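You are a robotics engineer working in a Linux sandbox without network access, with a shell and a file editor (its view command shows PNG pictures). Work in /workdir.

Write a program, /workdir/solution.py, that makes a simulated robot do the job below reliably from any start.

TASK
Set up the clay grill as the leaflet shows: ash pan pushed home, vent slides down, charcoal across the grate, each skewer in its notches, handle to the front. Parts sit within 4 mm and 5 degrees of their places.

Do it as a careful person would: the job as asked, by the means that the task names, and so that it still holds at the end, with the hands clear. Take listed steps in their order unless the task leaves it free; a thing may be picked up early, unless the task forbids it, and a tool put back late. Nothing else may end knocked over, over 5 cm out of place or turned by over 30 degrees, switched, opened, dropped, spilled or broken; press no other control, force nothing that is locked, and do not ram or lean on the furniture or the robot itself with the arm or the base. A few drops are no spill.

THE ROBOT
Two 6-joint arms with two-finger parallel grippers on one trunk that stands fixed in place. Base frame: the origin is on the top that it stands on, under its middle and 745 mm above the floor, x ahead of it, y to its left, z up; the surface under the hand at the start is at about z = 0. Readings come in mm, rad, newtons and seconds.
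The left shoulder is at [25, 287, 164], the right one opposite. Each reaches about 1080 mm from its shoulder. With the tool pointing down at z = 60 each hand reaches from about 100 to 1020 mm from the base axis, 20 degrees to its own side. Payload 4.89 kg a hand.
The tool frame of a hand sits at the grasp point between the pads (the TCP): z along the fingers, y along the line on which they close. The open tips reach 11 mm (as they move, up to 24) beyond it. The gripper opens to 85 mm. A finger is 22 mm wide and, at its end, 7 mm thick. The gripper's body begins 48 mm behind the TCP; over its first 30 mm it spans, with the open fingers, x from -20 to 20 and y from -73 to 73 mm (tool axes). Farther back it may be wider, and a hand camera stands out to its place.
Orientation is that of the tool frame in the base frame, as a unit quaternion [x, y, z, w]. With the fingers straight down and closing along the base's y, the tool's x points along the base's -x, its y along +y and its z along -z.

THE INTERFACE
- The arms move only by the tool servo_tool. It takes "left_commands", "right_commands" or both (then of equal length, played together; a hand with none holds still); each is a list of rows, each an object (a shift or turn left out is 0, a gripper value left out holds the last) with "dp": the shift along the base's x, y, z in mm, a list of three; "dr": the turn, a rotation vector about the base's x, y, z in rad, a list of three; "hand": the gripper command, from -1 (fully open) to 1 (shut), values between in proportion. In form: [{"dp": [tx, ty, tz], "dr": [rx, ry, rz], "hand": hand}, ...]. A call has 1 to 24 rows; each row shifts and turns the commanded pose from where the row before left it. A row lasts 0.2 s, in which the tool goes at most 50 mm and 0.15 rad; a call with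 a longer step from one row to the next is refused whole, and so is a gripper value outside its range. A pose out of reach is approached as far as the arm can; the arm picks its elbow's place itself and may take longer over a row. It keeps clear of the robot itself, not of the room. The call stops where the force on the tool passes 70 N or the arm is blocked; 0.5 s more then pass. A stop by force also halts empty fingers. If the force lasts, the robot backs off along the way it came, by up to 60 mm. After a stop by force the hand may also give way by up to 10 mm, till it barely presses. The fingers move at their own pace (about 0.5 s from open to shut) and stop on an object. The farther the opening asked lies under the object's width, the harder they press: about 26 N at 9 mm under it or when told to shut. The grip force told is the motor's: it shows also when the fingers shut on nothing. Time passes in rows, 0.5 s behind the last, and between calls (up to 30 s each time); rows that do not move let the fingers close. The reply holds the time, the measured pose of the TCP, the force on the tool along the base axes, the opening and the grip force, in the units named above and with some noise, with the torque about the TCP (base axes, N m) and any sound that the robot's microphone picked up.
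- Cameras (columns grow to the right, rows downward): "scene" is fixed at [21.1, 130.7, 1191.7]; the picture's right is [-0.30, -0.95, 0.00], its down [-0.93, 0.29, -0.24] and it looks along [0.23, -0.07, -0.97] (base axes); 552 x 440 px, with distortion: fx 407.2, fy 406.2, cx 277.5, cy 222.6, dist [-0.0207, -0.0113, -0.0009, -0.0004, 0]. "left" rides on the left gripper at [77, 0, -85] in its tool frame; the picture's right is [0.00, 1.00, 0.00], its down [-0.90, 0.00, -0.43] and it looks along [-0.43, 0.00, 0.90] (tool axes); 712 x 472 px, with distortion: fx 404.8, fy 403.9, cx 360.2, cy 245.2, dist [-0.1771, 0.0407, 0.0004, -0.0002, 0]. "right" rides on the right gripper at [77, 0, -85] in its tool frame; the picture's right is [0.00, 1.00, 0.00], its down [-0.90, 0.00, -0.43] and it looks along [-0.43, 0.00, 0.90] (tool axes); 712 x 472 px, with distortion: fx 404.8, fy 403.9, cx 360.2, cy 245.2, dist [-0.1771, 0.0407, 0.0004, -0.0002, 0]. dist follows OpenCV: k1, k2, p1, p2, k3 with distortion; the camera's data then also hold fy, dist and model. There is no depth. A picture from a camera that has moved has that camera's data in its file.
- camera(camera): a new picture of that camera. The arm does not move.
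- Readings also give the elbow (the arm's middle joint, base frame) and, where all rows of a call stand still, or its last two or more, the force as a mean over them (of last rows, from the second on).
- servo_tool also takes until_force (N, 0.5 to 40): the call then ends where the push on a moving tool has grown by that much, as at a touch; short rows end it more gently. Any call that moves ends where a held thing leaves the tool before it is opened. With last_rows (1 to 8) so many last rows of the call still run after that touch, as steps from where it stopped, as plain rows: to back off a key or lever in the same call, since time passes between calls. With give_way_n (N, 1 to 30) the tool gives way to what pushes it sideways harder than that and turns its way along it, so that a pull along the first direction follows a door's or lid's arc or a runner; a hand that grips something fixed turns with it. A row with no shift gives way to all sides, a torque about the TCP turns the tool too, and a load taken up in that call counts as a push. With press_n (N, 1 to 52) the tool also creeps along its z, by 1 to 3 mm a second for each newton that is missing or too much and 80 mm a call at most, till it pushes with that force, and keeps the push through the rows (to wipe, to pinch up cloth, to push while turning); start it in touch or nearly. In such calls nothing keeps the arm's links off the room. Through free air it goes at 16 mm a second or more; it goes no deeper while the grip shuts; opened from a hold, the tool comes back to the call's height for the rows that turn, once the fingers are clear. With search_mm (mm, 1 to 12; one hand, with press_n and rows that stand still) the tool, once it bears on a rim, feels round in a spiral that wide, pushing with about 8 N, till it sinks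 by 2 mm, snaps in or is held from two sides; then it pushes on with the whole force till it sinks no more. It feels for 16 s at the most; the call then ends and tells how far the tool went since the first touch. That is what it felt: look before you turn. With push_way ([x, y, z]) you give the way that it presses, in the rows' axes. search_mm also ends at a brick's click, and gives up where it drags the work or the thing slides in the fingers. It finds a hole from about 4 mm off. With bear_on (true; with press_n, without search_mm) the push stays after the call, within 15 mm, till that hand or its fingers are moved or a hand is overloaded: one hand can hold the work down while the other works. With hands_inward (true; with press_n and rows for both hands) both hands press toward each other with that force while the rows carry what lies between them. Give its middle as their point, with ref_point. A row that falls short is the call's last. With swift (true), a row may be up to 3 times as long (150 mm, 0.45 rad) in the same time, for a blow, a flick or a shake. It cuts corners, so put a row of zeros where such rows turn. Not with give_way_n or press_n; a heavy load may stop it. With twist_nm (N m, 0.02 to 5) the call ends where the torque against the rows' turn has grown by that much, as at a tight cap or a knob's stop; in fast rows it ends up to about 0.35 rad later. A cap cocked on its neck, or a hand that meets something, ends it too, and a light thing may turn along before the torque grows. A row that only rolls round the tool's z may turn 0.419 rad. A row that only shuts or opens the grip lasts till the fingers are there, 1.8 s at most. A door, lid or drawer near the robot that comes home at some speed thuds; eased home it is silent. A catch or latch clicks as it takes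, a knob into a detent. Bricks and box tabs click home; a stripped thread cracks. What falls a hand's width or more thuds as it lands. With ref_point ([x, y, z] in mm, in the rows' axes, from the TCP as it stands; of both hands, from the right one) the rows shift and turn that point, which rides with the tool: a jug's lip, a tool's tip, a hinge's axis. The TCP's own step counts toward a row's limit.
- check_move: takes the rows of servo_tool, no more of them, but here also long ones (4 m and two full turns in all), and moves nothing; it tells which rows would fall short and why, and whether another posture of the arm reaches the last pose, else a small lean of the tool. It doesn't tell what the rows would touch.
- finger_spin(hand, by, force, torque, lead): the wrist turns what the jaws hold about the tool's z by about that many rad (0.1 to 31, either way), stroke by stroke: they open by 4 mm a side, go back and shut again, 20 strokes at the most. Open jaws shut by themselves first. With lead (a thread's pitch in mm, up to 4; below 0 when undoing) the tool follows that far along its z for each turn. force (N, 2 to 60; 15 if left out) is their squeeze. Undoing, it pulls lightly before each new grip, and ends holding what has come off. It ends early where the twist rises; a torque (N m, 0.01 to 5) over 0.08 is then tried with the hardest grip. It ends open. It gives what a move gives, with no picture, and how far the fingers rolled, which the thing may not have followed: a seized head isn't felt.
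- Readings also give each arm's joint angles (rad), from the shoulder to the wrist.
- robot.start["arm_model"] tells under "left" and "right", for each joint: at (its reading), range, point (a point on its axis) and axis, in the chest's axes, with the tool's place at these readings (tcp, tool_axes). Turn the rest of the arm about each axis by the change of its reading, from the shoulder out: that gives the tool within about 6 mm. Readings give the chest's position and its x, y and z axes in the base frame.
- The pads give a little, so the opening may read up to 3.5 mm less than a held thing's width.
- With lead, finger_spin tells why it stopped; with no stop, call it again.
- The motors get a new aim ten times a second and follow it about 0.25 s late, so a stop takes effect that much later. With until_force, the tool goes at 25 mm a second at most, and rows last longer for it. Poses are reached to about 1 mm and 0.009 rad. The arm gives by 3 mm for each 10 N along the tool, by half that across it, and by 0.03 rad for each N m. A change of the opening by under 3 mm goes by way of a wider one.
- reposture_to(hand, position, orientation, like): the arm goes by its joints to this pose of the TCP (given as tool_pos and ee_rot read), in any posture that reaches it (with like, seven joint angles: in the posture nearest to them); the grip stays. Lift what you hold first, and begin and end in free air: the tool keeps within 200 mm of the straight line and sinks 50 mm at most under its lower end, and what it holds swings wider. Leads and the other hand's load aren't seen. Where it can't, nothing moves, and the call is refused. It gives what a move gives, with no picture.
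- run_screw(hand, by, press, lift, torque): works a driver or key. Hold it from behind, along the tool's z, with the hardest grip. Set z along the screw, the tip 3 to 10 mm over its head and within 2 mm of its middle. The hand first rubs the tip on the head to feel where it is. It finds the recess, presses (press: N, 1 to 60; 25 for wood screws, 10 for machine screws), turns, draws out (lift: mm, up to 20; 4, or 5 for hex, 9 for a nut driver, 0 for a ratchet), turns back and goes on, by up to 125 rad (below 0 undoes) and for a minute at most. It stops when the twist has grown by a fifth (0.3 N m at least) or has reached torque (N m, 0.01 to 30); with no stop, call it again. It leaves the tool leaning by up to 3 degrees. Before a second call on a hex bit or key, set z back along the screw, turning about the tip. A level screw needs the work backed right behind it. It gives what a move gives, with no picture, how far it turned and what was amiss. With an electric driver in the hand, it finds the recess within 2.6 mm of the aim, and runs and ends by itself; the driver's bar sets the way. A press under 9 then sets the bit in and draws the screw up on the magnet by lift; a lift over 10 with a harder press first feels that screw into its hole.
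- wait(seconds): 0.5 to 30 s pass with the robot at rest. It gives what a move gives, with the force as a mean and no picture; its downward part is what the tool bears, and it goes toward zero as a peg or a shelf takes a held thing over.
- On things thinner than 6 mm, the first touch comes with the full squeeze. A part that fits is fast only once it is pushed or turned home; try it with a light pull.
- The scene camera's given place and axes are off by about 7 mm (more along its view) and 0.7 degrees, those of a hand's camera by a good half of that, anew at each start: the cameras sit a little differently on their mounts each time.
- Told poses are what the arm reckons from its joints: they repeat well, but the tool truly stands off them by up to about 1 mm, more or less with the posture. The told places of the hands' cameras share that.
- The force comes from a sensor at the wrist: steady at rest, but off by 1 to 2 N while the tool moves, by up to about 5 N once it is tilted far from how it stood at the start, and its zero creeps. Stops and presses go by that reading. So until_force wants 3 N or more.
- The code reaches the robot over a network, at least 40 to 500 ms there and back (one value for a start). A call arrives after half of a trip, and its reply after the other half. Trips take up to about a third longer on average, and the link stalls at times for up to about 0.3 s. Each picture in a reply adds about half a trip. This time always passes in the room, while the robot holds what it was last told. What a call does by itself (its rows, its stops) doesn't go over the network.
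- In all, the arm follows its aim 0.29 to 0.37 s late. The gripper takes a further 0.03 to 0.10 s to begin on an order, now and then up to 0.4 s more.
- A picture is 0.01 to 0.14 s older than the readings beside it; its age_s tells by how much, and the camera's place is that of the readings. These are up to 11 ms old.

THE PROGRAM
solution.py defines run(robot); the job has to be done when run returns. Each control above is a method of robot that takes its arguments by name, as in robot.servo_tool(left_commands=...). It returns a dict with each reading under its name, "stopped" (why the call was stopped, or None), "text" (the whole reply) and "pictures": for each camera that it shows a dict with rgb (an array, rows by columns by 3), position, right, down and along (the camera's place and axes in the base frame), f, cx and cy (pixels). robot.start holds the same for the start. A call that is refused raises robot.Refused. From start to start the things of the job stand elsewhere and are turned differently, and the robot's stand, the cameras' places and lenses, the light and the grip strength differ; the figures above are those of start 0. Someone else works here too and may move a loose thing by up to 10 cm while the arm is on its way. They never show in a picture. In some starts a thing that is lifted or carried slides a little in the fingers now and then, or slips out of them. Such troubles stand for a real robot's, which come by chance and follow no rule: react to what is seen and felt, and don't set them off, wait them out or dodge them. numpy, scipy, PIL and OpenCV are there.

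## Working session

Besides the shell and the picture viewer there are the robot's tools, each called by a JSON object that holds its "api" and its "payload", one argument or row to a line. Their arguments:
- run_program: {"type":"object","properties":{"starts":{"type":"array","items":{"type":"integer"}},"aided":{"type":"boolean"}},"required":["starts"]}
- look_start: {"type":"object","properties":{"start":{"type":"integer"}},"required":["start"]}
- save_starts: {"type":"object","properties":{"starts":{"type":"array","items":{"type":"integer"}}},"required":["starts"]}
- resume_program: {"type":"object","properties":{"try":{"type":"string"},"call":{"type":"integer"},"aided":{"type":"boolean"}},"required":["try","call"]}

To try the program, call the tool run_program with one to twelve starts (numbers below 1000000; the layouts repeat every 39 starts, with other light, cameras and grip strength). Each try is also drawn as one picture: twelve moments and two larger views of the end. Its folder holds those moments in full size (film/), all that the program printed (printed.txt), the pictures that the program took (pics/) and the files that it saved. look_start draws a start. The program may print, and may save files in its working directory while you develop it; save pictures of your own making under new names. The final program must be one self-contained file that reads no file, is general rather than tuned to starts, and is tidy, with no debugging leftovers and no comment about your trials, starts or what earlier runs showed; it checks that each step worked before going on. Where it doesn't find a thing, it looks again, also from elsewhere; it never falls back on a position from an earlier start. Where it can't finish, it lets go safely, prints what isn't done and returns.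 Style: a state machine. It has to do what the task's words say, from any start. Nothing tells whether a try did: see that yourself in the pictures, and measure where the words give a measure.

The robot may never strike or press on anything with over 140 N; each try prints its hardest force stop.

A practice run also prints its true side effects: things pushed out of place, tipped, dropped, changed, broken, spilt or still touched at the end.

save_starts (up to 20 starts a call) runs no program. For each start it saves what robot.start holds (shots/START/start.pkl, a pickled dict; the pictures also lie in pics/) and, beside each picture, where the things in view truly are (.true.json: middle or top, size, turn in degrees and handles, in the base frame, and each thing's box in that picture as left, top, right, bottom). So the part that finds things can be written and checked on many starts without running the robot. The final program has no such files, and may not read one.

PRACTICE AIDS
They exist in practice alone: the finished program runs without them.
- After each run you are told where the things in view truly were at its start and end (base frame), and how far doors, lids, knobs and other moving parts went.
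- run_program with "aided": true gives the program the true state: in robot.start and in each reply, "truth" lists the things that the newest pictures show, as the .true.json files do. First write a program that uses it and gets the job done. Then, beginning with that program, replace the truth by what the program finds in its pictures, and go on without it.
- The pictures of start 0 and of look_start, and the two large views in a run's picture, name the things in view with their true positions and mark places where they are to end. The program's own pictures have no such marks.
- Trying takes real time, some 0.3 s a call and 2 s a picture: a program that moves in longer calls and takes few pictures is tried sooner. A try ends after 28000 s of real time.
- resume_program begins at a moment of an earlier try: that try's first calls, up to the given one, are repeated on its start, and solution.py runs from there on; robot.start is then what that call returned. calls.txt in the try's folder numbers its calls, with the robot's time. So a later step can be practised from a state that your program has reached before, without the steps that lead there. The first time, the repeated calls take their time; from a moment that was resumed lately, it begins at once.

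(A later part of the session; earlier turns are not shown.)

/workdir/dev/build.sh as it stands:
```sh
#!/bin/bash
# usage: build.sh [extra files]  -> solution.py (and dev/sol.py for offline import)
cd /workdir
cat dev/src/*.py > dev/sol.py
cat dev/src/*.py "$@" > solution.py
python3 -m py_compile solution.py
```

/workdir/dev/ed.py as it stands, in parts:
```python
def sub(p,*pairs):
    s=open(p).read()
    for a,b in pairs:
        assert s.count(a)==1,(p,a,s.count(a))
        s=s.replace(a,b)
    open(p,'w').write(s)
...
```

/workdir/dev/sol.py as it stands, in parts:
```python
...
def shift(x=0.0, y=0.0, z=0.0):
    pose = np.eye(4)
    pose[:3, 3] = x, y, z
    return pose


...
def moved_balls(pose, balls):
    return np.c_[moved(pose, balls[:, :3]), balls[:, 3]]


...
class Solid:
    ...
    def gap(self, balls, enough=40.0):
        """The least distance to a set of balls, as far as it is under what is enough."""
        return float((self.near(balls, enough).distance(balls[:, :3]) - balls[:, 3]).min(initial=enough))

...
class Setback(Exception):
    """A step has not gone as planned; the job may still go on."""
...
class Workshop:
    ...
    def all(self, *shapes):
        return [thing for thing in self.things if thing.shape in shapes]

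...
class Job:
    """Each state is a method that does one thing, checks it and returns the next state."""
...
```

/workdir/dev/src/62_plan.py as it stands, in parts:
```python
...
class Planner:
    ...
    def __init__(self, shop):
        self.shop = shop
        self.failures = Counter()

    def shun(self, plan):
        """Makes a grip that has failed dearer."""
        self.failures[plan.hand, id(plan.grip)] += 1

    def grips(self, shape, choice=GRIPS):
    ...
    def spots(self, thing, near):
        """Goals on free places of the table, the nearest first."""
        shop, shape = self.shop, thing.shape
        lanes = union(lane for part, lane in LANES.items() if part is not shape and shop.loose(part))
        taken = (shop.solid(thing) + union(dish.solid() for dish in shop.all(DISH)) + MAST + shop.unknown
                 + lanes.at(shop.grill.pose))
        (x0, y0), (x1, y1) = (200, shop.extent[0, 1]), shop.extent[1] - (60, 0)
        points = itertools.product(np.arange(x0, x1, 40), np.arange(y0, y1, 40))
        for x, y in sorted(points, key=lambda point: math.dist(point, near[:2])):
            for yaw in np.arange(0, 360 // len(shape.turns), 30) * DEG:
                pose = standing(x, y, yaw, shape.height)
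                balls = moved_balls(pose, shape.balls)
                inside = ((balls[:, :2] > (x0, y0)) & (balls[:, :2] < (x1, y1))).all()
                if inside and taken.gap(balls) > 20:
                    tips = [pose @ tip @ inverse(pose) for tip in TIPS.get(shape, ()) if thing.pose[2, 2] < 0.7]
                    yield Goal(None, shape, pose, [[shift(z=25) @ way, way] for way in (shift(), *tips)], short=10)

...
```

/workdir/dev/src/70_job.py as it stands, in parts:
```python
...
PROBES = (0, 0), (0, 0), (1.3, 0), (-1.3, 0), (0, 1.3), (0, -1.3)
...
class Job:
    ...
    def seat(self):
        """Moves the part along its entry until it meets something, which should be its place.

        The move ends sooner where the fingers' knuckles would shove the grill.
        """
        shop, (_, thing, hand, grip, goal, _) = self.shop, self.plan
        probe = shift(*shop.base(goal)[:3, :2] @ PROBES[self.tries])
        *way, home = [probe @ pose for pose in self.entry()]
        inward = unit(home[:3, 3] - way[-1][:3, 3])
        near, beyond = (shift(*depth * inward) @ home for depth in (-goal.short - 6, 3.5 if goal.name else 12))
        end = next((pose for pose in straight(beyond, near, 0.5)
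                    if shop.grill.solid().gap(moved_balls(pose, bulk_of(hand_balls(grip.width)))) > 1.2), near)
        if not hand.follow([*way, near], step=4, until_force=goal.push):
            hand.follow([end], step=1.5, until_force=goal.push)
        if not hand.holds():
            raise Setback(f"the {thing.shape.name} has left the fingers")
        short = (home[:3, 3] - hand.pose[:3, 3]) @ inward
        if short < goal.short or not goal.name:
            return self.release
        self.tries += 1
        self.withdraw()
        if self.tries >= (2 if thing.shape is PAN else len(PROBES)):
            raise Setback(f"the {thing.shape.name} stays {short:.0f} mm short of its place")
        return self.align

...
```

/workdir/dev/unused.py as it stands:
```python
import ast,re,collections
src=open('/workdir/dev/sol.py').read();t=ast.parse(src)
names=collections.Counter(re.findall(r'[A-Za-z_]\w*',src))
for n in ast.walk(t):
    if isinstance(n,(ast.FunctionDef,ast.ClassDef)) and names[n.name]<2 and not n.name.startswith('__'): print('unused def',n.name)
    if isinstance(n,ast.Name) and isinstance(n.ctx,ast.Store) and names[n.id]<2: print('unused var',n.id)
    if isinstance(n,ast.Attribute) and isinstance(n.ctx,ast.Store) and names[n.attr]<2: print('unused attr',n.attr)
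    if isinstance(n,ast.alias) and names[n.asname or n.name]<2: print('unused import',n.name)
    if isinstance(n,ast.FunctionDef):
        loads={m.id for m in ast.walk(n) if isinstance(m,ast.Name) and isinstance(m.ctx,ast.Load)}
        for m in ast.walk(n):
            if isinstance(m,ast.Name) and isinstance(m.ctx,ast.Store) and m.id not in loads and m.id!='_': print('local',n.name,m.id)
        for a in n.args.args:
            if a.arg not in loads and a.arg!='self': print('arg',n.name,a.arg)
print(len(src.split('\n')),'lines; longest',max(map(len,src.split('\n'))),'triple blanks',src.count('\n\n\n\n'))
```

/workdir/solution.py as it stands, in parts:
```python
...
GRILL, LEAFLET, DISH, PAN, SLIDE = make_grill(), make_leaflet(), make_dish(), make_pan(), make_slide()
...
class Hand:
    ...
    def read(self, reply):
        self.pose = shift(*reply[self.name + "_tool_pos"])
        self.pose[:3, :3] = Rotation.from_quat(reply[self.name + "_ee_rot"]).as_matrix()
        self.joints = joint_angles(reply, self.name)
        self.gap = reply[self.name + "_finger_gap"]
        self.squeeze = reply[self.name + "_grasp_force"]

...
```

{"api": "run_program", "payload": {
  "starts": [162,165,171],
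  "aided": true
}}

```text
start 162: the program ran to its end; ended at 1447 s after 802 calls; force stops 0; side effects: none; picture: runs/066_start162/film.png
truly, at the start (base frame, mm): clay grill middle [410.0, -70.0, 58.0], turned -90.0 degrees; ash pan middle [220.0, -19.0, 15.0], turned 84.0 degrees; fire grate middle [155.0, 223.0, 11.0], turned -112.0 degrees; charcoal log middle [187.0, -215.0, 18.0], turned -18.0 degrees; charcoal log middle [167.0, -332.0, 18.0], turned -111.0 degrees; charcoal log middle [233.0, -450.0, 18.0], turned 53.0 degrees; vent slide middle [331.0, -265.0, 22.0], turned -54.0 degrees; vent slide middle [434.0, -266.0, 22.0], turned 87.0 degrees; rim frame middle [353.0, 231.0, 13.0], turned -91.0 degrees; notched bar middle [480.0, 285.0, 8.0], turned -99.0 degrees; notched bar middle [557.0, -200.0, 8.0], turned 104.0 degrees; dumpling skewer middle [439.0, -440.0, 18.0], turned -101.0 degrees; leek skewer middle [429.0, -491.0, 16.0], turned -101.0 degrees; meatball skewer middle [449.0, -389.0, 18.0], turned -101.0 degrees; square dish middle [440.0, -440.0, 6.0], turned -101.0 degrees; leaflet middle [638.0, 200.0, 133.0], turned -91.0 degrees
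truly, at the end (base frame, mm): clay grill middle [413.0, -69.0, 58.0], turned -91.0 degrees; ash pan middle [388.0, -69.0, 41.0], turned -91.0 degrees; fire grate middle [413.0, -69.0, 69.0], turned -91.0 degrees; charcoal log middle [187.0, -215.0, 18.0], turned -18.0 degrees; charcoal log middle [167.0, -332.0, 18.0], turned -111.0 degrees; charcoal log middle [233.0, -450.0, 18.0], turned 53.0 degrees; vent slide middle [331.0, -265.0, 22.0], turned -54.0 degrees; vent slide middle [411.0, -210.0, 52.0], turned -91.0 degrees; rim frame middle [434.0, -70.0, 120.0], turned -91.0 degrees; notched bar middle [281.0, -60.0, 8.0], turned -90.0 degrees; notched bar middle [491.0, -76.0, 131.0], turned -91.0 degrees; dumpling skewer middle [439.0, -440.0, 18.0], turned -101.0 degrees; leek skewer middle [429.0, -491.0, 16.0], turned -101.0 degrees; meatball skewer middle [449.0, -389.0, 18.0], turned -101.0 degrees; pine panel middle [400.0, 650.0, 78.0], turned -90.0 degrees; pine panel middle [356.0, 650.0, 78.0], turned -90.0 degrees
Setback: the ash pan lies 8 mm and 0 degrees off its place
Setback: the grate stays 56 mm short of its place
Setback: the notched bar stays 7 mm short of its place
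Setback: the right hand stopped on its way: stopped in row 8 (right hand): the held thing left the 
Setback: the notched bar stays 7 mm short of its place
Setback: the back bar lies 8 mm and 4 degrees off its place
Setback: the notched bar stays 8 mm short of its place
Setback: the left hand stopped before the notched bar: stopped in row 7 (left hand): the force on t
Setback: the notched bar stays 14 mm short of its place
Setback: the right hand stopped before the notched bar: stopped in row 8 (right hand): the force on
Setback: the notched bar stays 14 mm short of its place
Setback: the right hand stopped before the notched bar: stopped in row 6 (right hand): the force on
Setback: the right hand stopped before the notched bar: stopped in row 8 (right hand): the force on
Setback: the left hand stopped before the notched bar: stopped in row 7 (left hand): the force on t
Setback: the left hand stopped before the notched bar: stopped in row 6 (left hand): the force on t
Setback: the right hand stopped before the notched bar: stopped in row 6 (right hand): the force on
Moved: the rim frame lies 7 mm and 5 degrees off its place
Setback: the rim frame is not seen in its place
Moved: the grate lies 6 mm and 3 degrees off its place
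Setback: the rim frame lies 5 mm and 6 degrees off its place
Setback: the rim frame lies 6 mm and 5 degrees off its place
Setback: the rim frame is not where it was seen
There is no way to bring the rim frame to its place.
Not done: grate, rim frame, back bar, front bar
calls 802 pics 186 time 1447.4 cpu 236.866914106

start 165: the program ran to its end; ended at 400 s after 196 calls; force stops 0; side effects: none; picture: runs/066_start165/film.png
truly, at the start (base frame, mm): clay grill middle [463.0, -75.0, 58.0], turned -92.0 degrees; ash pan middle [251.0, -63.0, 15.0], turned -70.0 degrees; fire grate middle [205.0, 207.0, 11.0], turned -57.0 degrees; charcoal log middle [279.0, -266.0, 18.0], turned -20.0 degrees; charcoal log middle [156.0, -257.0, 18.0], turned -55.0 degrees; charcoal log middle [203.0, -402.0, 18.0], turned 54.0 degrees; vent slide middle [358.0, -268.0, 22.0], turned 3.0 degrees; vent slide middle [489.0, -246.0, 22.0], turned 77.0 degrees; rim frame middle [395.0, 208.0, 13.0], turned -89.0 degrees; notched bar middle [561.0, 137.0, 8.0], turned -89.0 degrees; notched bar middle [628.0, -211.0, 8.0], turned 78.0 degrees; dumpling skewer middle [427.0, -434.0, 18.0], turned -92.0 degrees; leek skewer middle [424.0, -486.0, 16.0], turned -92.0 degrees; meatball skewer middle [429.0, -382.0, 18.0], turned -92.0 degrees; leaflet middle [688.0, 147.0, 133.0], turned -89.0 degrees; square dish middle [428.0, -434.0, 6.0], turned -92.0 degrees
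truly, at the end (base frame, mm): clay grill middle [463.0, -75.0, 58.0], turned -92.0 degrees; ash pan middle [438.0, -74.0, 41.0], turned -92.0 degrees; fire grate middle [463.0, -80.0, 97.0], turned -92.0 degrees; charcoal log middle [279.0, -266.0, 18.0], turned -20.0 degrees; charcoal log middle [156.0, -257.0, 18.0], turned -55.0 degrees; charcoal log middle [203.0, -402.0, 18.0], turned 54.0 degrees; vent slide middle [358.0, -268.0, 22.0], turned 3.0 degrees; vent slide middle [459.0, -216.0, 52.0], turned -92.0 degrees; rim frame middle [395.0, 208.0, 13.0], turned -89.0 degrees; notched bar middle [561.0, 137.0, 8.0], turned -89.0 degrees; notched bar middle [628.0, -211.0, 8.0], turned 78.0 degrees; dumpling skewer middle [427.0, -434.0, 18.0], turned -92.0 degrees; leek skewer middle [424.0, -486.0, 16.0], turned -92.0 degrees; meatball skewer middle [429.0, -382.0, 18.0], turned -92.0 degrees; pine panel middle [406.0, 650.0, 78.0], turned -90.0 degrees; maple panel middle [355.0, 650.0, 78.0], turned -90.0 degrees
Setback: the ash pan lies 7 mm and 0 degrees off its place
Setback: the grate stays 55 mm short of its place
Setback: there is no way to carry the grate
Setback: there is no way to carry the grate
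Setback: there is no way to carry the grate
Setback: there is no way to carry the grate
Setback: there is no way to carry the grate
Setback: there is no way to carry the grate
Setback: there is no way to carry the grate
Setback: there is no way to carry the grate
Setback: there is no way to carry the grate
Setback: there is no way to carry the grate
Setback: there is no way to carry the grate
Setback: there is no way to carry the grate
Setback: there is no way to carry the grate
Setback: there is no way to carry the grate
Setback: there is no way to carry the grate
Setback: there is no way to carry the grate
Setback: there is no way to carry the grate
Setback: there is no way to carry the grate
Setback: there is no way to carry the grate
Setback: there is no way to carry the grate
Setback: there is no way to carry the grate
Setback: there is no way to carry the grate
Setback: there is no way to carry the grate
Setback: there is no way to carry the grate
Setback: there is no way to carry the grate
Setback: there is no way to carry the grate
Setback: there is no way to carry the grate
Setback: there is no way to carry the grate
Not done: grate, rim frame, back bar, front bar
calls 196 pics 40 time 400.0 cpu 58.007422754

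start 171: the program ran to its end; ended at 877 s after 395 calls; force stops 0; side effects: none; picture: runs/066_start171/film.png
truly, at the start (base frame, mm): clay grill middle [419.0, 96.0, 58.0], turned -90.0 degrees; ash pan middle [243.0, 118.0, 15.0], turned -84.0 degrees; fire grate middle [245.0, 368.0, 11.0], turned -94.0 degrees; charcoal log middle [256.0, -13.0, 18.0], turned -91.0 degrees; charcoal log middle [150.0, -62.0, 18.0], turned 167.0 degrees; charcoal log middle [197.0, -166.0, 18.0], turned 129.0 degrees; vent slide middle [325.0, -142.0, 22.0], turned -94.0 degrees; vent slide middle [487.0, -116.0, 22.0], turned 100.0 degrees; rim frame middle [402.0, 423.0, 13.0], turned -87.0 degrees; notched bar middle [507.0, 380.0, 8.0], turned -90.0 degrees; notched bar middle [610.0, -102.0, 8.0], turned 69.0 degrees; dumpling skewer middle [395.0, -308.0, 18.0], turned -86.0 degrees; leek skewer middle [399.0, -360.0, 16.0], turned -86.0 degrees; meatball skewer middle [392.0, -256.0, 18.0], turned -86.0 degrees; leaflet middle [642.0, 327.0, 133.0], turned -90.0 degrees; square dish middle [397.0, -308.0, 6.0], turned -86.0 degrees
truly, at the end (base frame, mm): clay grill middle [419.0, 96.0, 58.0], turned -90.0 degrees; ash pan middle [376.0, 94.0, 54.0], turned -90.0 degrees; fire grate middle [271.0, 162.0, 29.0], turned 85.0 degrees; vent slide middle [420.0, -45.0, 52.0], turned -90.0 degrees; vent slide middle [487.0, -116.0, 22.0], turned 100.0 degrees; rim frame middle [402.0, 423.0, 13.0], turned -87.0 degrees; notched bar middle [507.0, 380.0, 8.0], turned -90.0 degrees; notched bar middle [610.0, -102.0, 8.0], turned 69.0 degrees; dumpling skewer middle [395.0, -308.0, 18.0], turned -86.0 degrees; leek skewer middle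 [399.0, -360.0, 16.0], turned -86.0 degrees; meatball skewer middle [392.0, -256.0, 18.0], turned -86.0 degrees
Setback: the grate stays 56 mm short of its place
Setback: the grate is not where it was seen
Setback: the grate stays 57 mm short of its place
Setback: the grate is not where it was seen
The grate is not to be seen.
Not done: grate, rim frame, back bar, front bar
calls 395 pics 123 time 876.5 cpu 65.630027441
```

```bash
cd /workdir; grep -n -m1 -B7 -A3 "stays 55" runs/066_start165/log.txt | cut -c1-190; echo ----; grep -n "PLAN\|Setback\|MOVED\|stop:\|seated off\|inspect\|found\|VERIFY" runs/066_start171/log.txt | cut -c1-175 | sed -n 2,62p
```

```text
58-    fit v[39] grate held s=0.84 last=[0.84, 317.29] d=[ 0.1  0.2 -0.3] r=[0.  0.2 0. ] vs truth [-0.8 -0.2  0.1] yaw -0.5 tilt 0.7/0
59-    fit v[39] grill s=0.98 last=[0.98, 63.74] d=[ 0.  -0.   0.2] r=[0. 0. 0.] vs truth [0.2 0.1 5. ] yaw 0.2 tilt 0.0/0
60-      stop: stopped in row 9 (left hand): touch [ 0.5  0.7 -4.3] at [ 5.8  1.4 55.8] [ 0.2 -0.7  0.3] []
61-    not seated, try 5
62-    fit v[40] grate held s=0.84 last=[0.84, 312.52] d=[0. 0. 0.] r=[0. 0. 0.] vs truth [ 0.  -0.5 -0.1] yaw -0.5 tilt 0.7/1
63-    fit v[40] grill s=0.98 last=[0.98, 63.46] d=[-0.1  0.1  0.1] r=[ 0.  0. -0.] vs truth [0.1 0.2 4.9] yaw 0.2 tilt 0.0/0
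64-      stop: stopped in row 9 (left hand): touch [ 0.6 -0.1 -5.1] at [ 6.3 -1.  56. ] [ 0.2 -0.4  0.3] []
65:Setback: the grate stays 55 mm short of its place
66-Setback: there is no way to carry the grate
67-Setback: there is no way to carry the grate
68-Setback: there is no way to carry the grate
----
3:[34 t=85] PLAN ash pan at [242.7 117.5   0. ] -> ash pan left lean 30 x [-0.   0.9  0.5] open 29.6 cost 3.7 cpu 1.0
11:    seated off [ 0.8 -7.3  1.6] [-0.2  0.  -0.1] squeeze 33.0 tries 0
14:    VERIFY ash pan [0.6 1.8 1.4] [ 0.3 -0.1 -0.1]
15:[63 t=160] PLAN vent slide at [ 324.8 -142.5    0. ] -> right vent slide left lean 13 x [-1.   0.   0.2] open 28 cost 2.7 cpu 1.8
21:    seated off [-0.   0.5 10.1] [-0.2  0.  -0. ] squeeze 32.7 tries 0
26:    VERIFY right vent slide [1.4 0.8 0.3] [ 0.1 -0.   0.1]
27:[92 t=214] PLAN grate at [244.8 367.1   0. ] -> grate left lean 20 x [0.  0.9 0.3] open 85 cost 4.0 cpu 0.3
33:      stop: stopped in row 9 (left hand): touch [-0.3  0.8 -3.5] at [ 6.   0.2 55.8] [ 0.1 -0.2 -0.2] []
37:      stop: stopped in row 8 (left hand): touch [-0.2  0.7 -4.4] at [ 6.  -0.  57.1] [0.  0.1 0.2] []
41:      stop: stopped in row 8 (left hand): touch [-0.5  0.6 -4.2] at [ 7.4 -0.5 56.6] [-0.2 -0.2 -0.1] []
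45:      stop: stopped in row 8 (left hand): touch [-0.3  1.3 -2.8] at [ 5.4 -0.  56.7] [ 0.  -0.1 -0.2] []
49:      stop: stopped in row 8 (left hand): touch [-0.5  0.7 -3.2] at [ 6.3  1.5 57.2] [-0.   0.   0.1] []
53:      stop: stopped in row 8 (left hand): touch [-0.3  0.4 -5.7] at [ 5.9 -2.  57.3] [-0.1  0.4  0.2] []
54:Setback: the grate stays 56 mm short of its place
55:      stop: stopped in row 4 (left hand): touch [-1.2  0.9 -3.3] at [-1.  -0.5 23.4] [ 0.1 -0.1 -0.2] []
56:    seated off [-1.  -0.5 23.4] [ 0.1 -0.1 -0.2] squeeze 33.3 tries 0
57:   MOVED sight_grill fire grate [270.0, 163.0, 11.0] 82.0 tilt 0
60:[142 t=317] PLAN grate at [280.  162.7   0. ] -> grate right lean 0 x [-0. -1. -0.] open 85 cost 1.5 cpu 0.6
62:Setback: the grate is not where it was seen
65:[152 t=345] PLAN grate at [270.4 162.9   0.1] -> grate right lean 0 x [ 0.  1. -0.] open 85 cost 1.5 cpu 0.3
71:      stop: stopped in row 8 (right hand): touch [ 0.1 -0.2 -4.2] at [ 6.1 -0.1 56.7] [ 0.2 -0.3 -0. ] []
75:      stop: stopped in row 8 (right hand): touch [ 0.1 -0.3 -4.2] at [ 5.7  0.6 57.9] [-0.3  0.1 -0.1] []
79:      stop: stopped in row 8 (right hand): touch [-0.3 -0.4 -4.6] at [ 7.1 -0.2 57.9] [ 0.   0.2 -0. ] []
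83:      stop: stopped in row 8 (right hand): touch [ 0.1 -0.1 -4.7] at [ 5.   0.  57.4] [ 0.1 -0.1  0. ] []
87:      stop: stopped in row 8 (right hand): touch [ 0.2 -0.1 -5.2] at [ 5.9  1.5 57.3] [-0.3 -0.   0. ] []
91:      stop: stopped in row 8 (right hand): touch [ 0.3 -0.7 -5. ] at [ 5.9 -1.3 57.7] [ 0.1  0.1 -0.3] []
92:Setback: the grate stays 57 mm short of its place
93:      stop: stopped in row 3 (right hand): touch [-1.  -0.1 -4.4] at [ 0.   0.  27.6] [-1.  -0.7 -0.5] []
94:    seated off [ 0.   0.  27.6] [-1.  -0.7 -0.5] squeeze 33.1 tries 0
95:   MOVED sight_grill ash pan [376.0, 94.0, 54.0] -90.0 tilt 25
96:   MOVED sight_grill fire grate [271.0, 162.0, 29.0] 85.0 tilt 25
99:[198 t=424] PLAN grate at [280.  162.7   0. ] -> grate left lean 0 x [ 0.  1. -0.] open 85 cost 1.5 cpu 0.6
101:Setback: the grate is not where it was seen
108:[215 t=458] inspect up to v53 [] ['grate']
109:   found [] cpu 6.5
```

```bash
cd /workdir; grep -n "PLAN\|Setback\|MOVED\|seated off\|VERIFY\|Moved" runs/066_start162/log.txt | cut -c1-150 | sed -n 20,62p; grep -n -m2 -B5 "stopped before the notched" runs/066_start162/log.txt | cut -c1-200; grep -n -A12 "def make_frame" dev/src/20_shapes.py
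```

```text
128:[274 t=496] PLAN notched bar at [ 560.  -179.1    0. ] -> back bar right lean 0 x [-1.  0. -0.] open 30 cost 4.3 cpu 3.5
133:Setback: the right hand stopped on its way: stopped in row 8 (right hand): the held thing left the tool; the commanded pose is now the measured on
134:   MOVED sight_grill notched bar [561.0, -175.0, 8.0] -119.0 tilt 0
144:[299 t=538] PLAN notched bar at [ 561.2 -175.3    0. ] -> back bar right lean 0 x [ 1. -0. -0.] open 30 cost 4.3 cpu 3.6
171:Setback: the notched bar stays 7 mm short of its place
173:    seated off [-0.3  0.4  2.6] [ 0.5 -0.3 -0.3] squeeze 32.0 tries 0
174:   MOVED sight_grill notched bar [559.0, -139.0, 8.0] -120.0 tilt 0
177:[354 t=619] PLAN notched bar at [ 560.  -139.1    0. ] -> back bar left lean 0 x [ 1. -0. -0.] open 30 cost 4.3 cpu 3.1
184:    seated off [5.9 0.3 5.4] [ 0.2 -0.7 -0.2] squeeze 31.6 tries 0
189:Setback: the back bar lies 8 mm and 4 degrees off its place
192:[389 t=680] PLAN notched bar at [480.1 285.7   0. ] -> front bar left lean 12 x [ 1.  -0.   0.2] open 30 cost 4.6 cpu 1.7
219:Setback: the notched bar stays 8 mm short of its place
221:    seated off [ 0.6 -0.1  1.7] [-0.3  0.2 -0.2] squeeze 31.8 tries 0
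222:   MOVED sight_grill rim frame [424.0, -70.0, 121.0] -90.0 tilt 6
223:   MOVED sight_grill notched bar [281.0, 21.0, 8.0] 60.0 tilt 0
224:   MOVED sight_grill notched bar [480.0, -76.0, 131.0] -90.0 tilt 6
227:[444 t=773] PLAN notched bar at [280.   20.9   0. ] -> front bar left lean 12 x [-1.   0.   0.2] open 30 cost 4.6 cpu 1.9
231:Setback: the left hand stopped before the notched bar: stopped in row 7 (left hand): the force on the tool changed by as much as was asked; the co
234:[458 t=800] PLAN notched bar at [280.4  21.2   1.2] -> front bar right lean 12 x [-1.   0.   0.2] open 30 cost 4.3 cpu 1.9
262:Setback: the notched bar stays 14 mm short of its place
264:    seated off [-0.1  0.4  7.5] [ 0.1  0.3 -0.1] squeeze 31.9 tries 0
265:   MOVED sight_grill rim frame [428.0, -71.0, 121.0] -91.0 tilt 6
266:   MOVED sight_grill notched bar [279.0, -59.0, 8.0] -90.0 tilt 0
269:[510 t=881] PLAN notched bar at [280.  -59.1   0. ] -> front bar right lean 12 x [ 1.  -0.   0.2] open 30 cost 5.0 cpu 2.1
273:Setback: the right hand stopped before the notched bar: stopped in row 8 (right hand): the force on the tool changed by as much as was asked; the 
274:   MOVED sight_grill notched bar [484.0, -77.0, 131.0] -91.0 tilt 6
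277:[524 t=910] PLAN notched bar at [280.1 -59.1   1.8] -> front bar left lean 0 x [-1.  0. -0.] open 30 cost 4.9 cpu 2.8
304:Setback: the notched bar stays 14 mm short of its place
306:    seated off [ 0.7 -0.4  0.7] [ 0.3 -0.1  0.1] squeeze 32.0 tries 0
309:[573 t=984] PLAN notched bar at [280.  -59.1   0. ] -> front bar right lean 0 x [-1.  0. -0.] open 30 cost 5.3 cpu 2.9
313:Setback: the right hand stopped before the notched bar: stopped in row 6 (right hand): the force on the tool changed by as much as was asked; the 
316:[588 t=1017] PLAN notched bar at [281.7 -59.2   1.7] -> front bar right lean 12 x [-1.   0.   0.2] open 30 cost 5.2 cpu 2.6
320:Setback: the right hand stopped before the notched bar: stopped in row 8 (right hand): the force on the tool changed by as much as was asked; the 
323:[601 t=1041] PLAN notched bar at [281.6 -58.9   2.5] -> front bar left lean 12 x [-1.   0.   0.2] open 30 cost 5.0 cpu 2.8
327:Setback: the left hand stopped before the notched bar: stopped in row 7 (left hand): the force on the tool changed by as much as was asked; the co
330:[616 t=1074] PLAN notched bar at [280.7 -59.8   2.6] -> front bar left lean 0 x [ 1. -0. -0.] open 30 cost 5.1 cpu 3.0
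334:Setback: the left hand stopped before the notched bar: stopped in row 6 (left hand): the force on the tool changed by as much as was asked; the co
337:[630 t=1103] PLAN notched bar at [280.9 -58.9   2.4] -> front bar right lean 0 x [ 1. -0. -0.] open 30 cost 5.2 cpu 3.0
341:Setback: the right hand stopped before the notched bar: stopped in row 6 (right hand): the force on the tool changed by as much as was asked; the 
342:   MOVED sight_grill fire grate [413.0, -69.0, 69.0] -91.0 tilt 0
359:Moved: the rim frame lies 7 mm and 5 degrees off its place
361:[663 t=1171] PLAN rim frame at [429.7 -71.1 109.7] -> rim frame right lean 0 x [ 1. -0. -0.] open 36 cost 9.4 cpu 0.3
368:Setback: the rim frame is not seen in its place
226-[444 t=773] sight_grill up to v98 [] []
227-[444 t=773] PLAN notched bar at [280.   20.9   0. ] -> front bar left lean 12 x [-1.   0.   0.2] open 30 cost 4.6 cpu 1.9
228-    fit v[99] notched bar s=0.99 last=[0.99, 332.09] d=[0.5 0.2 0.6] r=[ 0.   0.  -0.3] vs truth [-0.5  0.1  0.6] yaw -0.3 tilt 0.0/0
229-    fit v[99, 100] notched bar s=0.98 last=[0.93, 209.0] d=[-0.   0.1  0.6] r=[0. 0. 0.] vs truth [-0.6  0.2  1.2] yaw -0.3 tilt 0.0/0
230-      stop: stopped in row 7 (left hand): touch [ 0.2  0.3 -0.7] at  []
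231:Setback: the left hand stopped before the notched bar: stopped in row 7 (left hand): the force on the tool changed by as much as was asked; the commanded pose now lies on the row's line, as far al
--
268-[510 t=881] sight_grill up to v110 [] []
269-[510 t=881] PLAN notched bar at [280.  -59.1   0. ] -> front bar right lean 12 x [ 1.  -0.   0.2] open 30 cost 5.0 cpu 2.1
270-    fit v[111] notched bar s=0.99 last=[0.99, 307.9] d=[-0.1 -0.2  0.8] r=[ 0.   0.  -0.1] vs truth [ 0.9 -0.4  0.8] yaw -0.1 tilt 0.0/0
271-    fit v[111, 112] notched bar s=1.00 last=[0.99, 209.13] d=[0.1 0.2 0.9] r=[ 0.  0. -0.] vs truth [ 1.1 -0.1  1.8] yaw -0.1 tilt 0.0/0
272-      stop: stopped in row 8 (right hand): touch [-2.9  1.3 -1.7] at  []
273:Setback: the right hand stopped before the notched bar: stopped in row 8 (right hand): the force on the tool changed by as much as was asked; the commanded pose now lies on the row's line, as far 
155:def make_frame():
156-    plate = ring(129, 71.5, 107, 49.5, (12, 16))
157-    skirt = ring(129, 71.5, 126.5, 69, (0, 12))
158-    pockets = union(box((108, 127), (y - 9.6, y + 9.6), (16, 25)) for y in (-55, 55))
159-    look = 12, 3, [("black", 1, plate)]
160-    return Shape("rim frame", plate + skirt + doubled(pockets), look, symmetry=2)
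161-
162-
163-def make_bar():
164-    ticks = -123, -72.7, -59.3, -6.7, 6.7, 59.3, 72.7, 123
165-    teeth = union(box(ticks[i:i + 2], 6, (9, 16)) for i in range(0, 8, 2))
166-    look = 16, 2, [("steel", 1, box(123, 6, 1))]
167-    return Shape("notched bar", box(123, 6, (0, 9)) + teeth, look, tops(teeth), outline=0.3,
```

```bash
cd /workdir/dev; python3 - <<'EOF'
from ed import sub
sub('src/62_plan.py',
('''        self.failures = Counter()

    def shun(self, plan):
        """Makes a grip that has failed dearer."""
        self.failures[plan.hand, id(plan.grip)] += 1
''','''        self.failures, self.bad_spots = Counter(), []

    def shun(self, plan):
        """Makes the grip of a plan that has failed dearer, and bars its spot on the table."""
        self.failures[plan.hand, id(plan.grip)] += 1
        if not plan.goal.name:
            self.bad_spots.append(plan.goal.place[:2, 3])
'''),
('''        """Goals on free places of the table, the nearest first."""''','''        """Goals on places of the table that are free, also from above, the nearest first."""'''),
('''        points = itertools.product(np.arange(x0, x1, 40), np.arange(y0, y1, 40))
''','''        points = [point for point in itertools.product(np.arange(x0, x1, 40), np.arange(y0, y1, 40))
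                  if all(math.dist(point, spot) > 30 for spot in self.bad_spots)]
'''),
('''                if inside and taken.gap(balls) > 20:''','''                if inside and all(taken.gap(moved_balls(shift(z=z), balls)) > 20 for z in (0, 25)):'''))
EOF
cat > misplace6.py <<'EOF'


_done=set()
_seat=Job.seat
def _seat2(job):
    g=job.plan.goal
    if g.name and g.name not in _done and g.name not in ('right log','leek skewer'):
        _done.add(g.name);raise Setback('forced '+g.name[:9])
    return _seat(job)
_seat2.__name__='seat'
Job.seat=_seat2
EOF
cd ..; bash dev/build.sh dev/debug.py dev/misplace6.py
```

```text
(no output)
```

{"api": "run_program", "payload": {
  "starts": [165,171,162,170],
  "aided": true
}}

```text
start 165: the program ran to its end; ended at 1341 s after 721 calls; force stops 0; side effects: none; picture: runs/067_start165/film.png
truly, at the start (base frame, mm): clay grill middle [463.0, -75.0, 58.0], turned -92.0 degrees; ash pan middle [251.0, -63.0, 15.0], turned -70.0 degrees; fire grate middle [205.0, 207.0, 11.0], turned -57.0 degrees; charcoal log middle [279.0, -266.0, 18.0], turned -20.0 degrees; charcoal log middle [156.0, -257.0, 18.0], turned -55.0 degrees; charcoal log middle [203.0, -402.0, 18.0], turned 54.0 degrees; vent slide middle [358.0, -268.0, 22.0], turned 3.0 degrees; vent slide middle [489.0, -246.0, 22.0], turned 77.0 degrees; rim frame middle [395.0, 208.0, 13.0], turned -89.0 degrees; notched bar middle [561.0, 137.0, 8.0], turned -89.0 degrees; notched bar middle [628.0, -211.0, 8.0], turned 78.0 degrees; dumpling skewer middle [427.0, -434.0, 18.0], turned -92.0 degrees; leek skewer middle [424.0, -486.0, 16.0], turned -92.0 degrees; meatball skewer middle [429.0, -382.0, 18.0], turned -92.0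 degrees; leaflet middle [688.0, 147.0, 133.0], turned -89.0 degrees; square dish middle [428.0, -434.0, 6.0], turned -92.0 degrees
truly, at the end (base frame, mm): clay grill middle [463.0, -75.0, 58.0], turned -92.0 degrees; ash pan middle [438.0, -73.0, 41.0], turned -92.0 degrees; fire grate middle [463.0, -75.0, 69.0], turned -92.0 degrees; charcoal log middle [464.0, -7.0, 82.0], turned -92.0 degrees; charcoal log middle [461.0, -139.0, 82.0], turned -89.0 degrees; charcoal log middle [463.0, -75.0, 82.0], turned -92.0 degrees; vent slide middle [467.0, 66.0, 52.0], turned 88.0 degrees; vent slide middle [459.0, -215.0, 52.0], turned -92.0 degrees; rim frame middle [464.0, -75.0, 116.0], turned 88.0 degrees; notched bar middle [519.0, -77.0, 127.0], turned -92.0 degrees; notched bar middle [409.0, -73.0, 127.0], turned 88.0 degrees; dumpling skewer middle [450.0, -8.0, 130.0], turned -92.0 degrees; leek skewer middle [446.0, -74.0, 130.0], turned -92.0 degrees; meatball skewer middle [445.0, -140.0, 130.0], turned -92.0 degrees; pine panel middle [406.0, 650.0, 78.0], turned -90.0 degrees; maple panel middle [355.0, 650.0, 78.0], turned -90.0 degrees
Setback: forced ash pan
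Setback: forced right ven
Setback: forced left vent
Setback: forced grate
Setback: forced left log
Setback: forced middle lo
Setback: forced rim frame
Setback: forced back bar
Setback: forced front bar
Setback: forced dumpling 
Setback: forced meatball 
The grill is set up.
calls 721 pics 138 time 1341.0 cpu 101.590468158

start 171: the program ran to its end; ended at 1525 s after 714 calls; force stops 0; side effects: none; picture: runs/067_start171/film.png
truly, at the start (base frame, mm): clay grill middle [419.0, 96.0, 58.0], turned -90.0 degrees; ash pan middle [243.0, 118.0, 15.0], turned -84.0 degrees; fire grate middle [245.0, 368.0, 11.0], turned -94.0 degrees; charcoal log middle [256.0, -13.0, 18.0], turned -91.0 degrees; charcoal log middle [150.0, -62.0, 18.0], turned 167.0 degrees; charcoal log middle [197.0, -166.0, 18.0], turned 129.0 degrees; vent slide middle [325.0, -142.0, 22.0], turned -94.0 degrees; vent slide middle [487.0, -116.0, 22.0], turned 100.0 degrees; rim frame middle [402.0, 423.0, 13.0], turned -87.0 degrees; notched bar middle [507.0, 380.0, 8.0], turned -90.0 degrees; notched bar middle [610.0, -102.0, 8.0], turned 69.0 degrees; dumpling skewer middle [395.0, -308.0, 18.0], turned -86.0 degrees; leek skewer middle [399.0, -360.0, 16.0], turned -86.0 degrees; meatball skewer middle [392.0, -256.0, 18.0], turned -86.0 degrees; leaflet middle [642.0, 327.0, 133.0], turned -90.0 degrees; square dish middle [397.0, -308.0, 6.0], turned -86.0 degrees
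truly, at the end (base frame, mm): clay grill middle [419.0, 96.0, 58.0], turned -90.0 degrees; ash pan middle [393.0, 94.0, 41.0], turned -90.0 degrees; fire grate middle [418.0, 95.0, 69.0], turned -89.0 degrees; charcoal log middle [419.0, 97.0, 82.0], turned -90.0 degrees; charcoal log middle [418.0, 161.0, 82.0], turned -89.0 degrees; charcoal log middle [419.0, 30.0, 82.0], turned 90.0 degrees; vent slide middle [420.0, -45.0, 52.0], turned -90.0 degrees; rim frame middle [419.0, 95.0, 116.0], turned 90.0 degrees; notched bar middle [365.0, 95.0, 127.0], turned -90.0 degrees; notched bar middle [474.0, 96.0, 127.0], turned -90.0 degrees; dumpling skewer middle [401.0, 160.0, 130.0], turned -90.0 degrees; leek skewer middle [404.0, 95.0, 130.0], turned -90.0 degrees; meatball skewer middle [401.0, 29.0, 130.0], turned -90.0 degrees
Setback: forced ash pan
Setback: forced right ven
Setback: forced left vent
Setback: forced grate
Setback: forced left log
Setback: forced middle lo
Setback: forced rim frame
Setback: forced back bar
Setback: forced front bar
Setback: forced dumpling 
Setback: the leek skewer lies 3 mm and 0 degrees off its place
Setback: forced meatball 
The grill is set up.
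calls 714 pics 137 time 1524.6 cpu 116.405048841

start 162: the program ran to its end; ended at 1374 s after 777 calls; force stops 0; side effects: none; picture: runs/067_start162/film.png
truly, at the start (base frame, mm): clay grill middle [410.0, -70.0, 58.0], turned -90.0 degrees; ash pan middle [220.0, -19.0, 15.0], turned 84.0 degrees; fire grate middle [155.0, 223.0, 11.0], turned -112.0 degrees; charcoal log middle [187.0, -215.0, 18.0], turned -18.0 degrees; charcoal log middle [167.0, -332.0, 18.0], turned -111.0 degrees; charcoal log middle [233.0, -450.0, 18.0], turned 53.0 degrees; vent slide middle [331.0, -265.0, 22.0], turned -54.0 degrees; vent slide middle [434.0, -266.0, 22.0], turned 87.0 degrees; rim frame middle [353.0, 231.0, 13.0], turned -91.0 degrees; notched bar middle [480.0, 285.0, 8.0], turned -99.0 degrees; notched bar middle [557.0, -200.0, 8.0], turned 104.0 degrees; dumpling skewer middle [439.0, -440.0, 18.0], turned -101.0 degrees; leek skewer middle [429.0, -491.0, 16.0], turned -101.0 degrees; meatball skewer middle [449.0, -389.0, 18.0], turned -101.0 degrees; square dish middle [440.0, -440.0, 6.0], turned -101.0 degrees; leaflet middle [638.0, 200.0, 133.0], turned -91.0 degrees
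truly, at the end (base frame, mm): clay grill middle [410.0, -69.0, 58.0], turned -90.0 degrees; ash pan middle [385.0, -70.0, 41.0], turned -90.0 degrees; fire grate middle [409.0, -70.0, 69.0], turned -90.0 degrees; charcoal log middle [410.0, -135.0, 82.0], turned 90.0 degrees; charcoal log middle [412.0, -70.0, 82.0], turned -90.0 degrees; charcoal log middle [410.0, -3.0, 82.0], turned -90.0 degrees; vent slide middle [410.0, 71.0, 52.0], turned 90.0 degrees; vent slide middle [410.0, -211.0, 52.0], turned -90.0 degrees; rim frame middle [409.0, -69.0, 116.0], turned -90.0 degrees; notched bar middle [355.0, -69.0, 127.0], turned 90.0 degrees; notched bar middle [465.0, -69.0, 127.0], turned 90.0 degrees; dumpling skewer middle [393.0, -4.0, 130.0], turned -90.0 degrees; leek skewer middle [391.0, -70.0, 130.0], turned -90.0 degrees; meatball skewer middle [392.0, -136.0, 130.0], turned -90.0 degrees; pine panel middle [400.0, 650.0, 78.0], turned -90.0 degrees; pine panel middle [356.0, 650.0, 78.0], turned -90.0 degrees
Setback: forced ash pan
Setback: the ash pan stays 12 mm short of its place
Setback: forced right ven
Setback: forced left vent
Setback: forced grate
Setback: forced left log
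Setback: forced middle lo
Setback: forced rim frame
Setback: forced back bar
Setback: the right hand stopped on its way: stopped in row 2 (right hand): the held thing left the 
Setback: forced front bar
Setback: forced dumpling 
Setback: forced meatball 
The grill is set up.
calls 777 pics 156 time 1374.3 cpu 116.803836099

start 170: the program ran to its end; ended at 1844 s after 892 calls; force stops 0; side effects: none; picture: runs/067_start170/film.png
truly, at the start (base frame, mm): clay grill middle [442.0, -261.0, 58.0], turned -88.0 degrees; ash pan middle [253.0, -249.0, 15.0], turned -110.0 degrees; fire grate middle [183.0, 13.0, 11.0], turned -77.0 degrees; charcoal log middle [267.0, -413.0, 18.0], turned -111.0 degrees; charcoal log middle [179.0, -537.0, 18.0], turned 98.0 degrees; charcoal log middle [327.0, -595.0, 18.0], turned 154.0 degrees; vent slide middle [341.0, -496.0, 22.0], turned -125.0 degrees; vent slide middle [432.0, -461.0, 22.0], turned 114.0 degrees; rim frame middle [375.0, 50.0, 13.0], turned -83.0 degrees; notched bar middle [500.0, 68.0, 8.0], turned -86.0 degrees; notched bar middle [620.0, -393.0, 8.0], turned -70.0 degrees; dumpling skewer middle [495.0, -629.0, 18.0], turned -94.0 degrees; leek skewer middle [491.0, -681.0, 16.0], turned -94.0 degrees; meatball skewer middle [498.0, -577.0, 18.0], turned -94.0 degrees; leaflet middle [676.0, -14.0, 133.0], turned -90.0 degrees
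truly, at the end (base frame, mm): clay grill middle [442.0, -261.0, 58.0], turned -88.0 degrees; ash pan middle [417.0, -263.0, 41.0], turned -88.0 degrees; fire grate middle [442.0, -262.0, 69.0], turned -88.0 degrees; charcoal log middle [444.0, -327.0, 82.0], turned -88.0 degrees; charcoal log middle [442.0, -262.0, 82.0], turned 91.0 degrees; charcoal log middle [440.0, -195.0, 82.0], turned 91.0 degrees; vent slide middle [446.0, -402.0, 52.0], turned -88.0 degrees; vent slide middle [439.0, -121.0, 52.0], turned 92.0 degrees; rim frame middle [443.0, -262.0, 116.0], turned -88.0 degrees; notched bar middle [388.0, -264.0, 127.0], turned -89.0 degrees; notched bar middle [497.0, -261.0, 127.0], turned -89.0 degrees; dumpling skewer middle [425.0, -196.0, 130.0], turned -89.0 degrees; leek skewer middle [424.0, -264.0, 130.0], turned -88.0 degrees; meatball skewer middle [429.0, -329.0, 130.0], turned -88.0 degrees; pine panel middle [406.0, 450.0, 78.0], turned -90.0 degrees; pine panel middle [450.0, 450.0, 78.0], turned -90.0 degrees
Setback: forced ash pan
Setback: forced right ven
Setback: the vent slide is no longer held as it was taken
Setback: forced left vent
Setback: forced grate
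Setback: forced left log
Setback: forced middle lo
Setback: forced rim frame
Setback: forced back bar
Setback: there is no way to the notched bar
Setback: the left hand stopped on its way: stopped in row 8 (left hand): the held thing left the to
Setback: the right hand stopped on its way: stopped in row 1 (right hand): the held thing left the 
Setback: forced front bar
Setback: the right hand stopped on its way: stopped in row 8 (right hand): the held thing left the 
Setback: forced dumpling 
Setback: the right hand stopped on its way: stopped in row 2 (right hand): the held thing left the 
Setback: forced meatball 
The grill is set up.
calls 892 pics 172 time 1844.3 cpu 163.620159054
```

```bash
cd /workdir; grep -B10 "stays 12 mm" runs/067_start162/log.txt | cut -c1-170; bash dev/build.sh; cp -r dev/src dev/src_068; awk 'length>120' solution.py | head; (cd dev; python3 unused.py); grep -n -i "pickle\|open(\|truth\|debug\|trial\|start [0-9]" solution.py; python3 -c "import ast;ast.parse(open('solution.py').read())"
```

```text
    fit v[24] ash pan s=0.96 last=[0.96, 275.1] d=[-0.5  0.7  1.8] r=[0. 0. 0.] vs truth [0.8 0.5 1.8] yaw -0.1 tilt 0.0/0
    fit v[24, 25] ash pan s=0.97 last=[0.98, 276.17] d=[0.1 0.  0.2] r=[0. 0. 0.] vs truth [0.8 0.6 1.9] yaw -0.1 tilt 0.0/0
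    gap 8.0 32.4
    fit v[26] ash pan held s=0.98 last=[0.98, 259.63] d=[ 0.3 -0.2  1.1] r=[-0.2 -0.  -0.2] vs truth [1.1 0.9 2.2] yaw 0.3 tilt 0.6/0
    fit v[26] grill s=0.00 last=[0.0, 0.0] d=[0. 0. 0.] r=[0. 0. 0.] vs truth [1.1 0.5 4.7] yaw -0.0 tilt 0.0/0
      stop: stopped in row 11 (right hand): touch [-0.3 -0.9 -0.2] at [ -0.  -22.7   1.9] [ 0.  -0.1  0. ] []
    not seated, try 1
    fit v[27] ash pan held s=0.98 last=[0.98, 259.02] d=[0.1 0.2 0. ] r=[-0.1  0.2  0.1] vs truth [0.8 0.5 1.8] yaw 0.2 tilt 0.2/0
    fit v[27] grill s=0.00 last=[0.0, 0.0] d=[0. 0. 0.] r=[0. 0. 0.] vs truth [1.1 0.5 4.7] yaw -0.0 tilt 0.0/0
      stop: stopped in row 12 (right hand): touch [-0.6 -0.5  0.4] at [ -0.2 -12.2   1.9] [-0.1 -0.   0.4] []
Setback: the ash pan stays 12 mm short of its place
local twist_of x
local twist_of y
2315 lines; longest 120 triple blanks 0
```

```bash
cd /workdir/dev; python3 - <<'EOF'
from ed import sub
sub('src/70_job.py',
('''        if self.tries >= (2 if thing.shape is PAN else len(PROBES)):''','''        missed_slot = thing.shape is PAN and short > 30
        if self.tries >= (2 if missed_slot else len(PROBES)):'''))
EOF
cd ..; bash dev/build.sh; rm -rf dev/src_068; cp -r dev/src dev/src_068; python3 -c "import ast;ast.parse(open('solution.py').read())"; grep -n -A3 "missed_slot =" solution.py
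```

```text
2191:        missed_slot = thing.shape is PAN and short > 30
2192-        if self.tries >= (2 if missed_slot else len(PROBES)):
2193-            raise Setback(f"the {thing.shape.name} stays {short:.0f} mm short of its place")
2194-        return self.align
```

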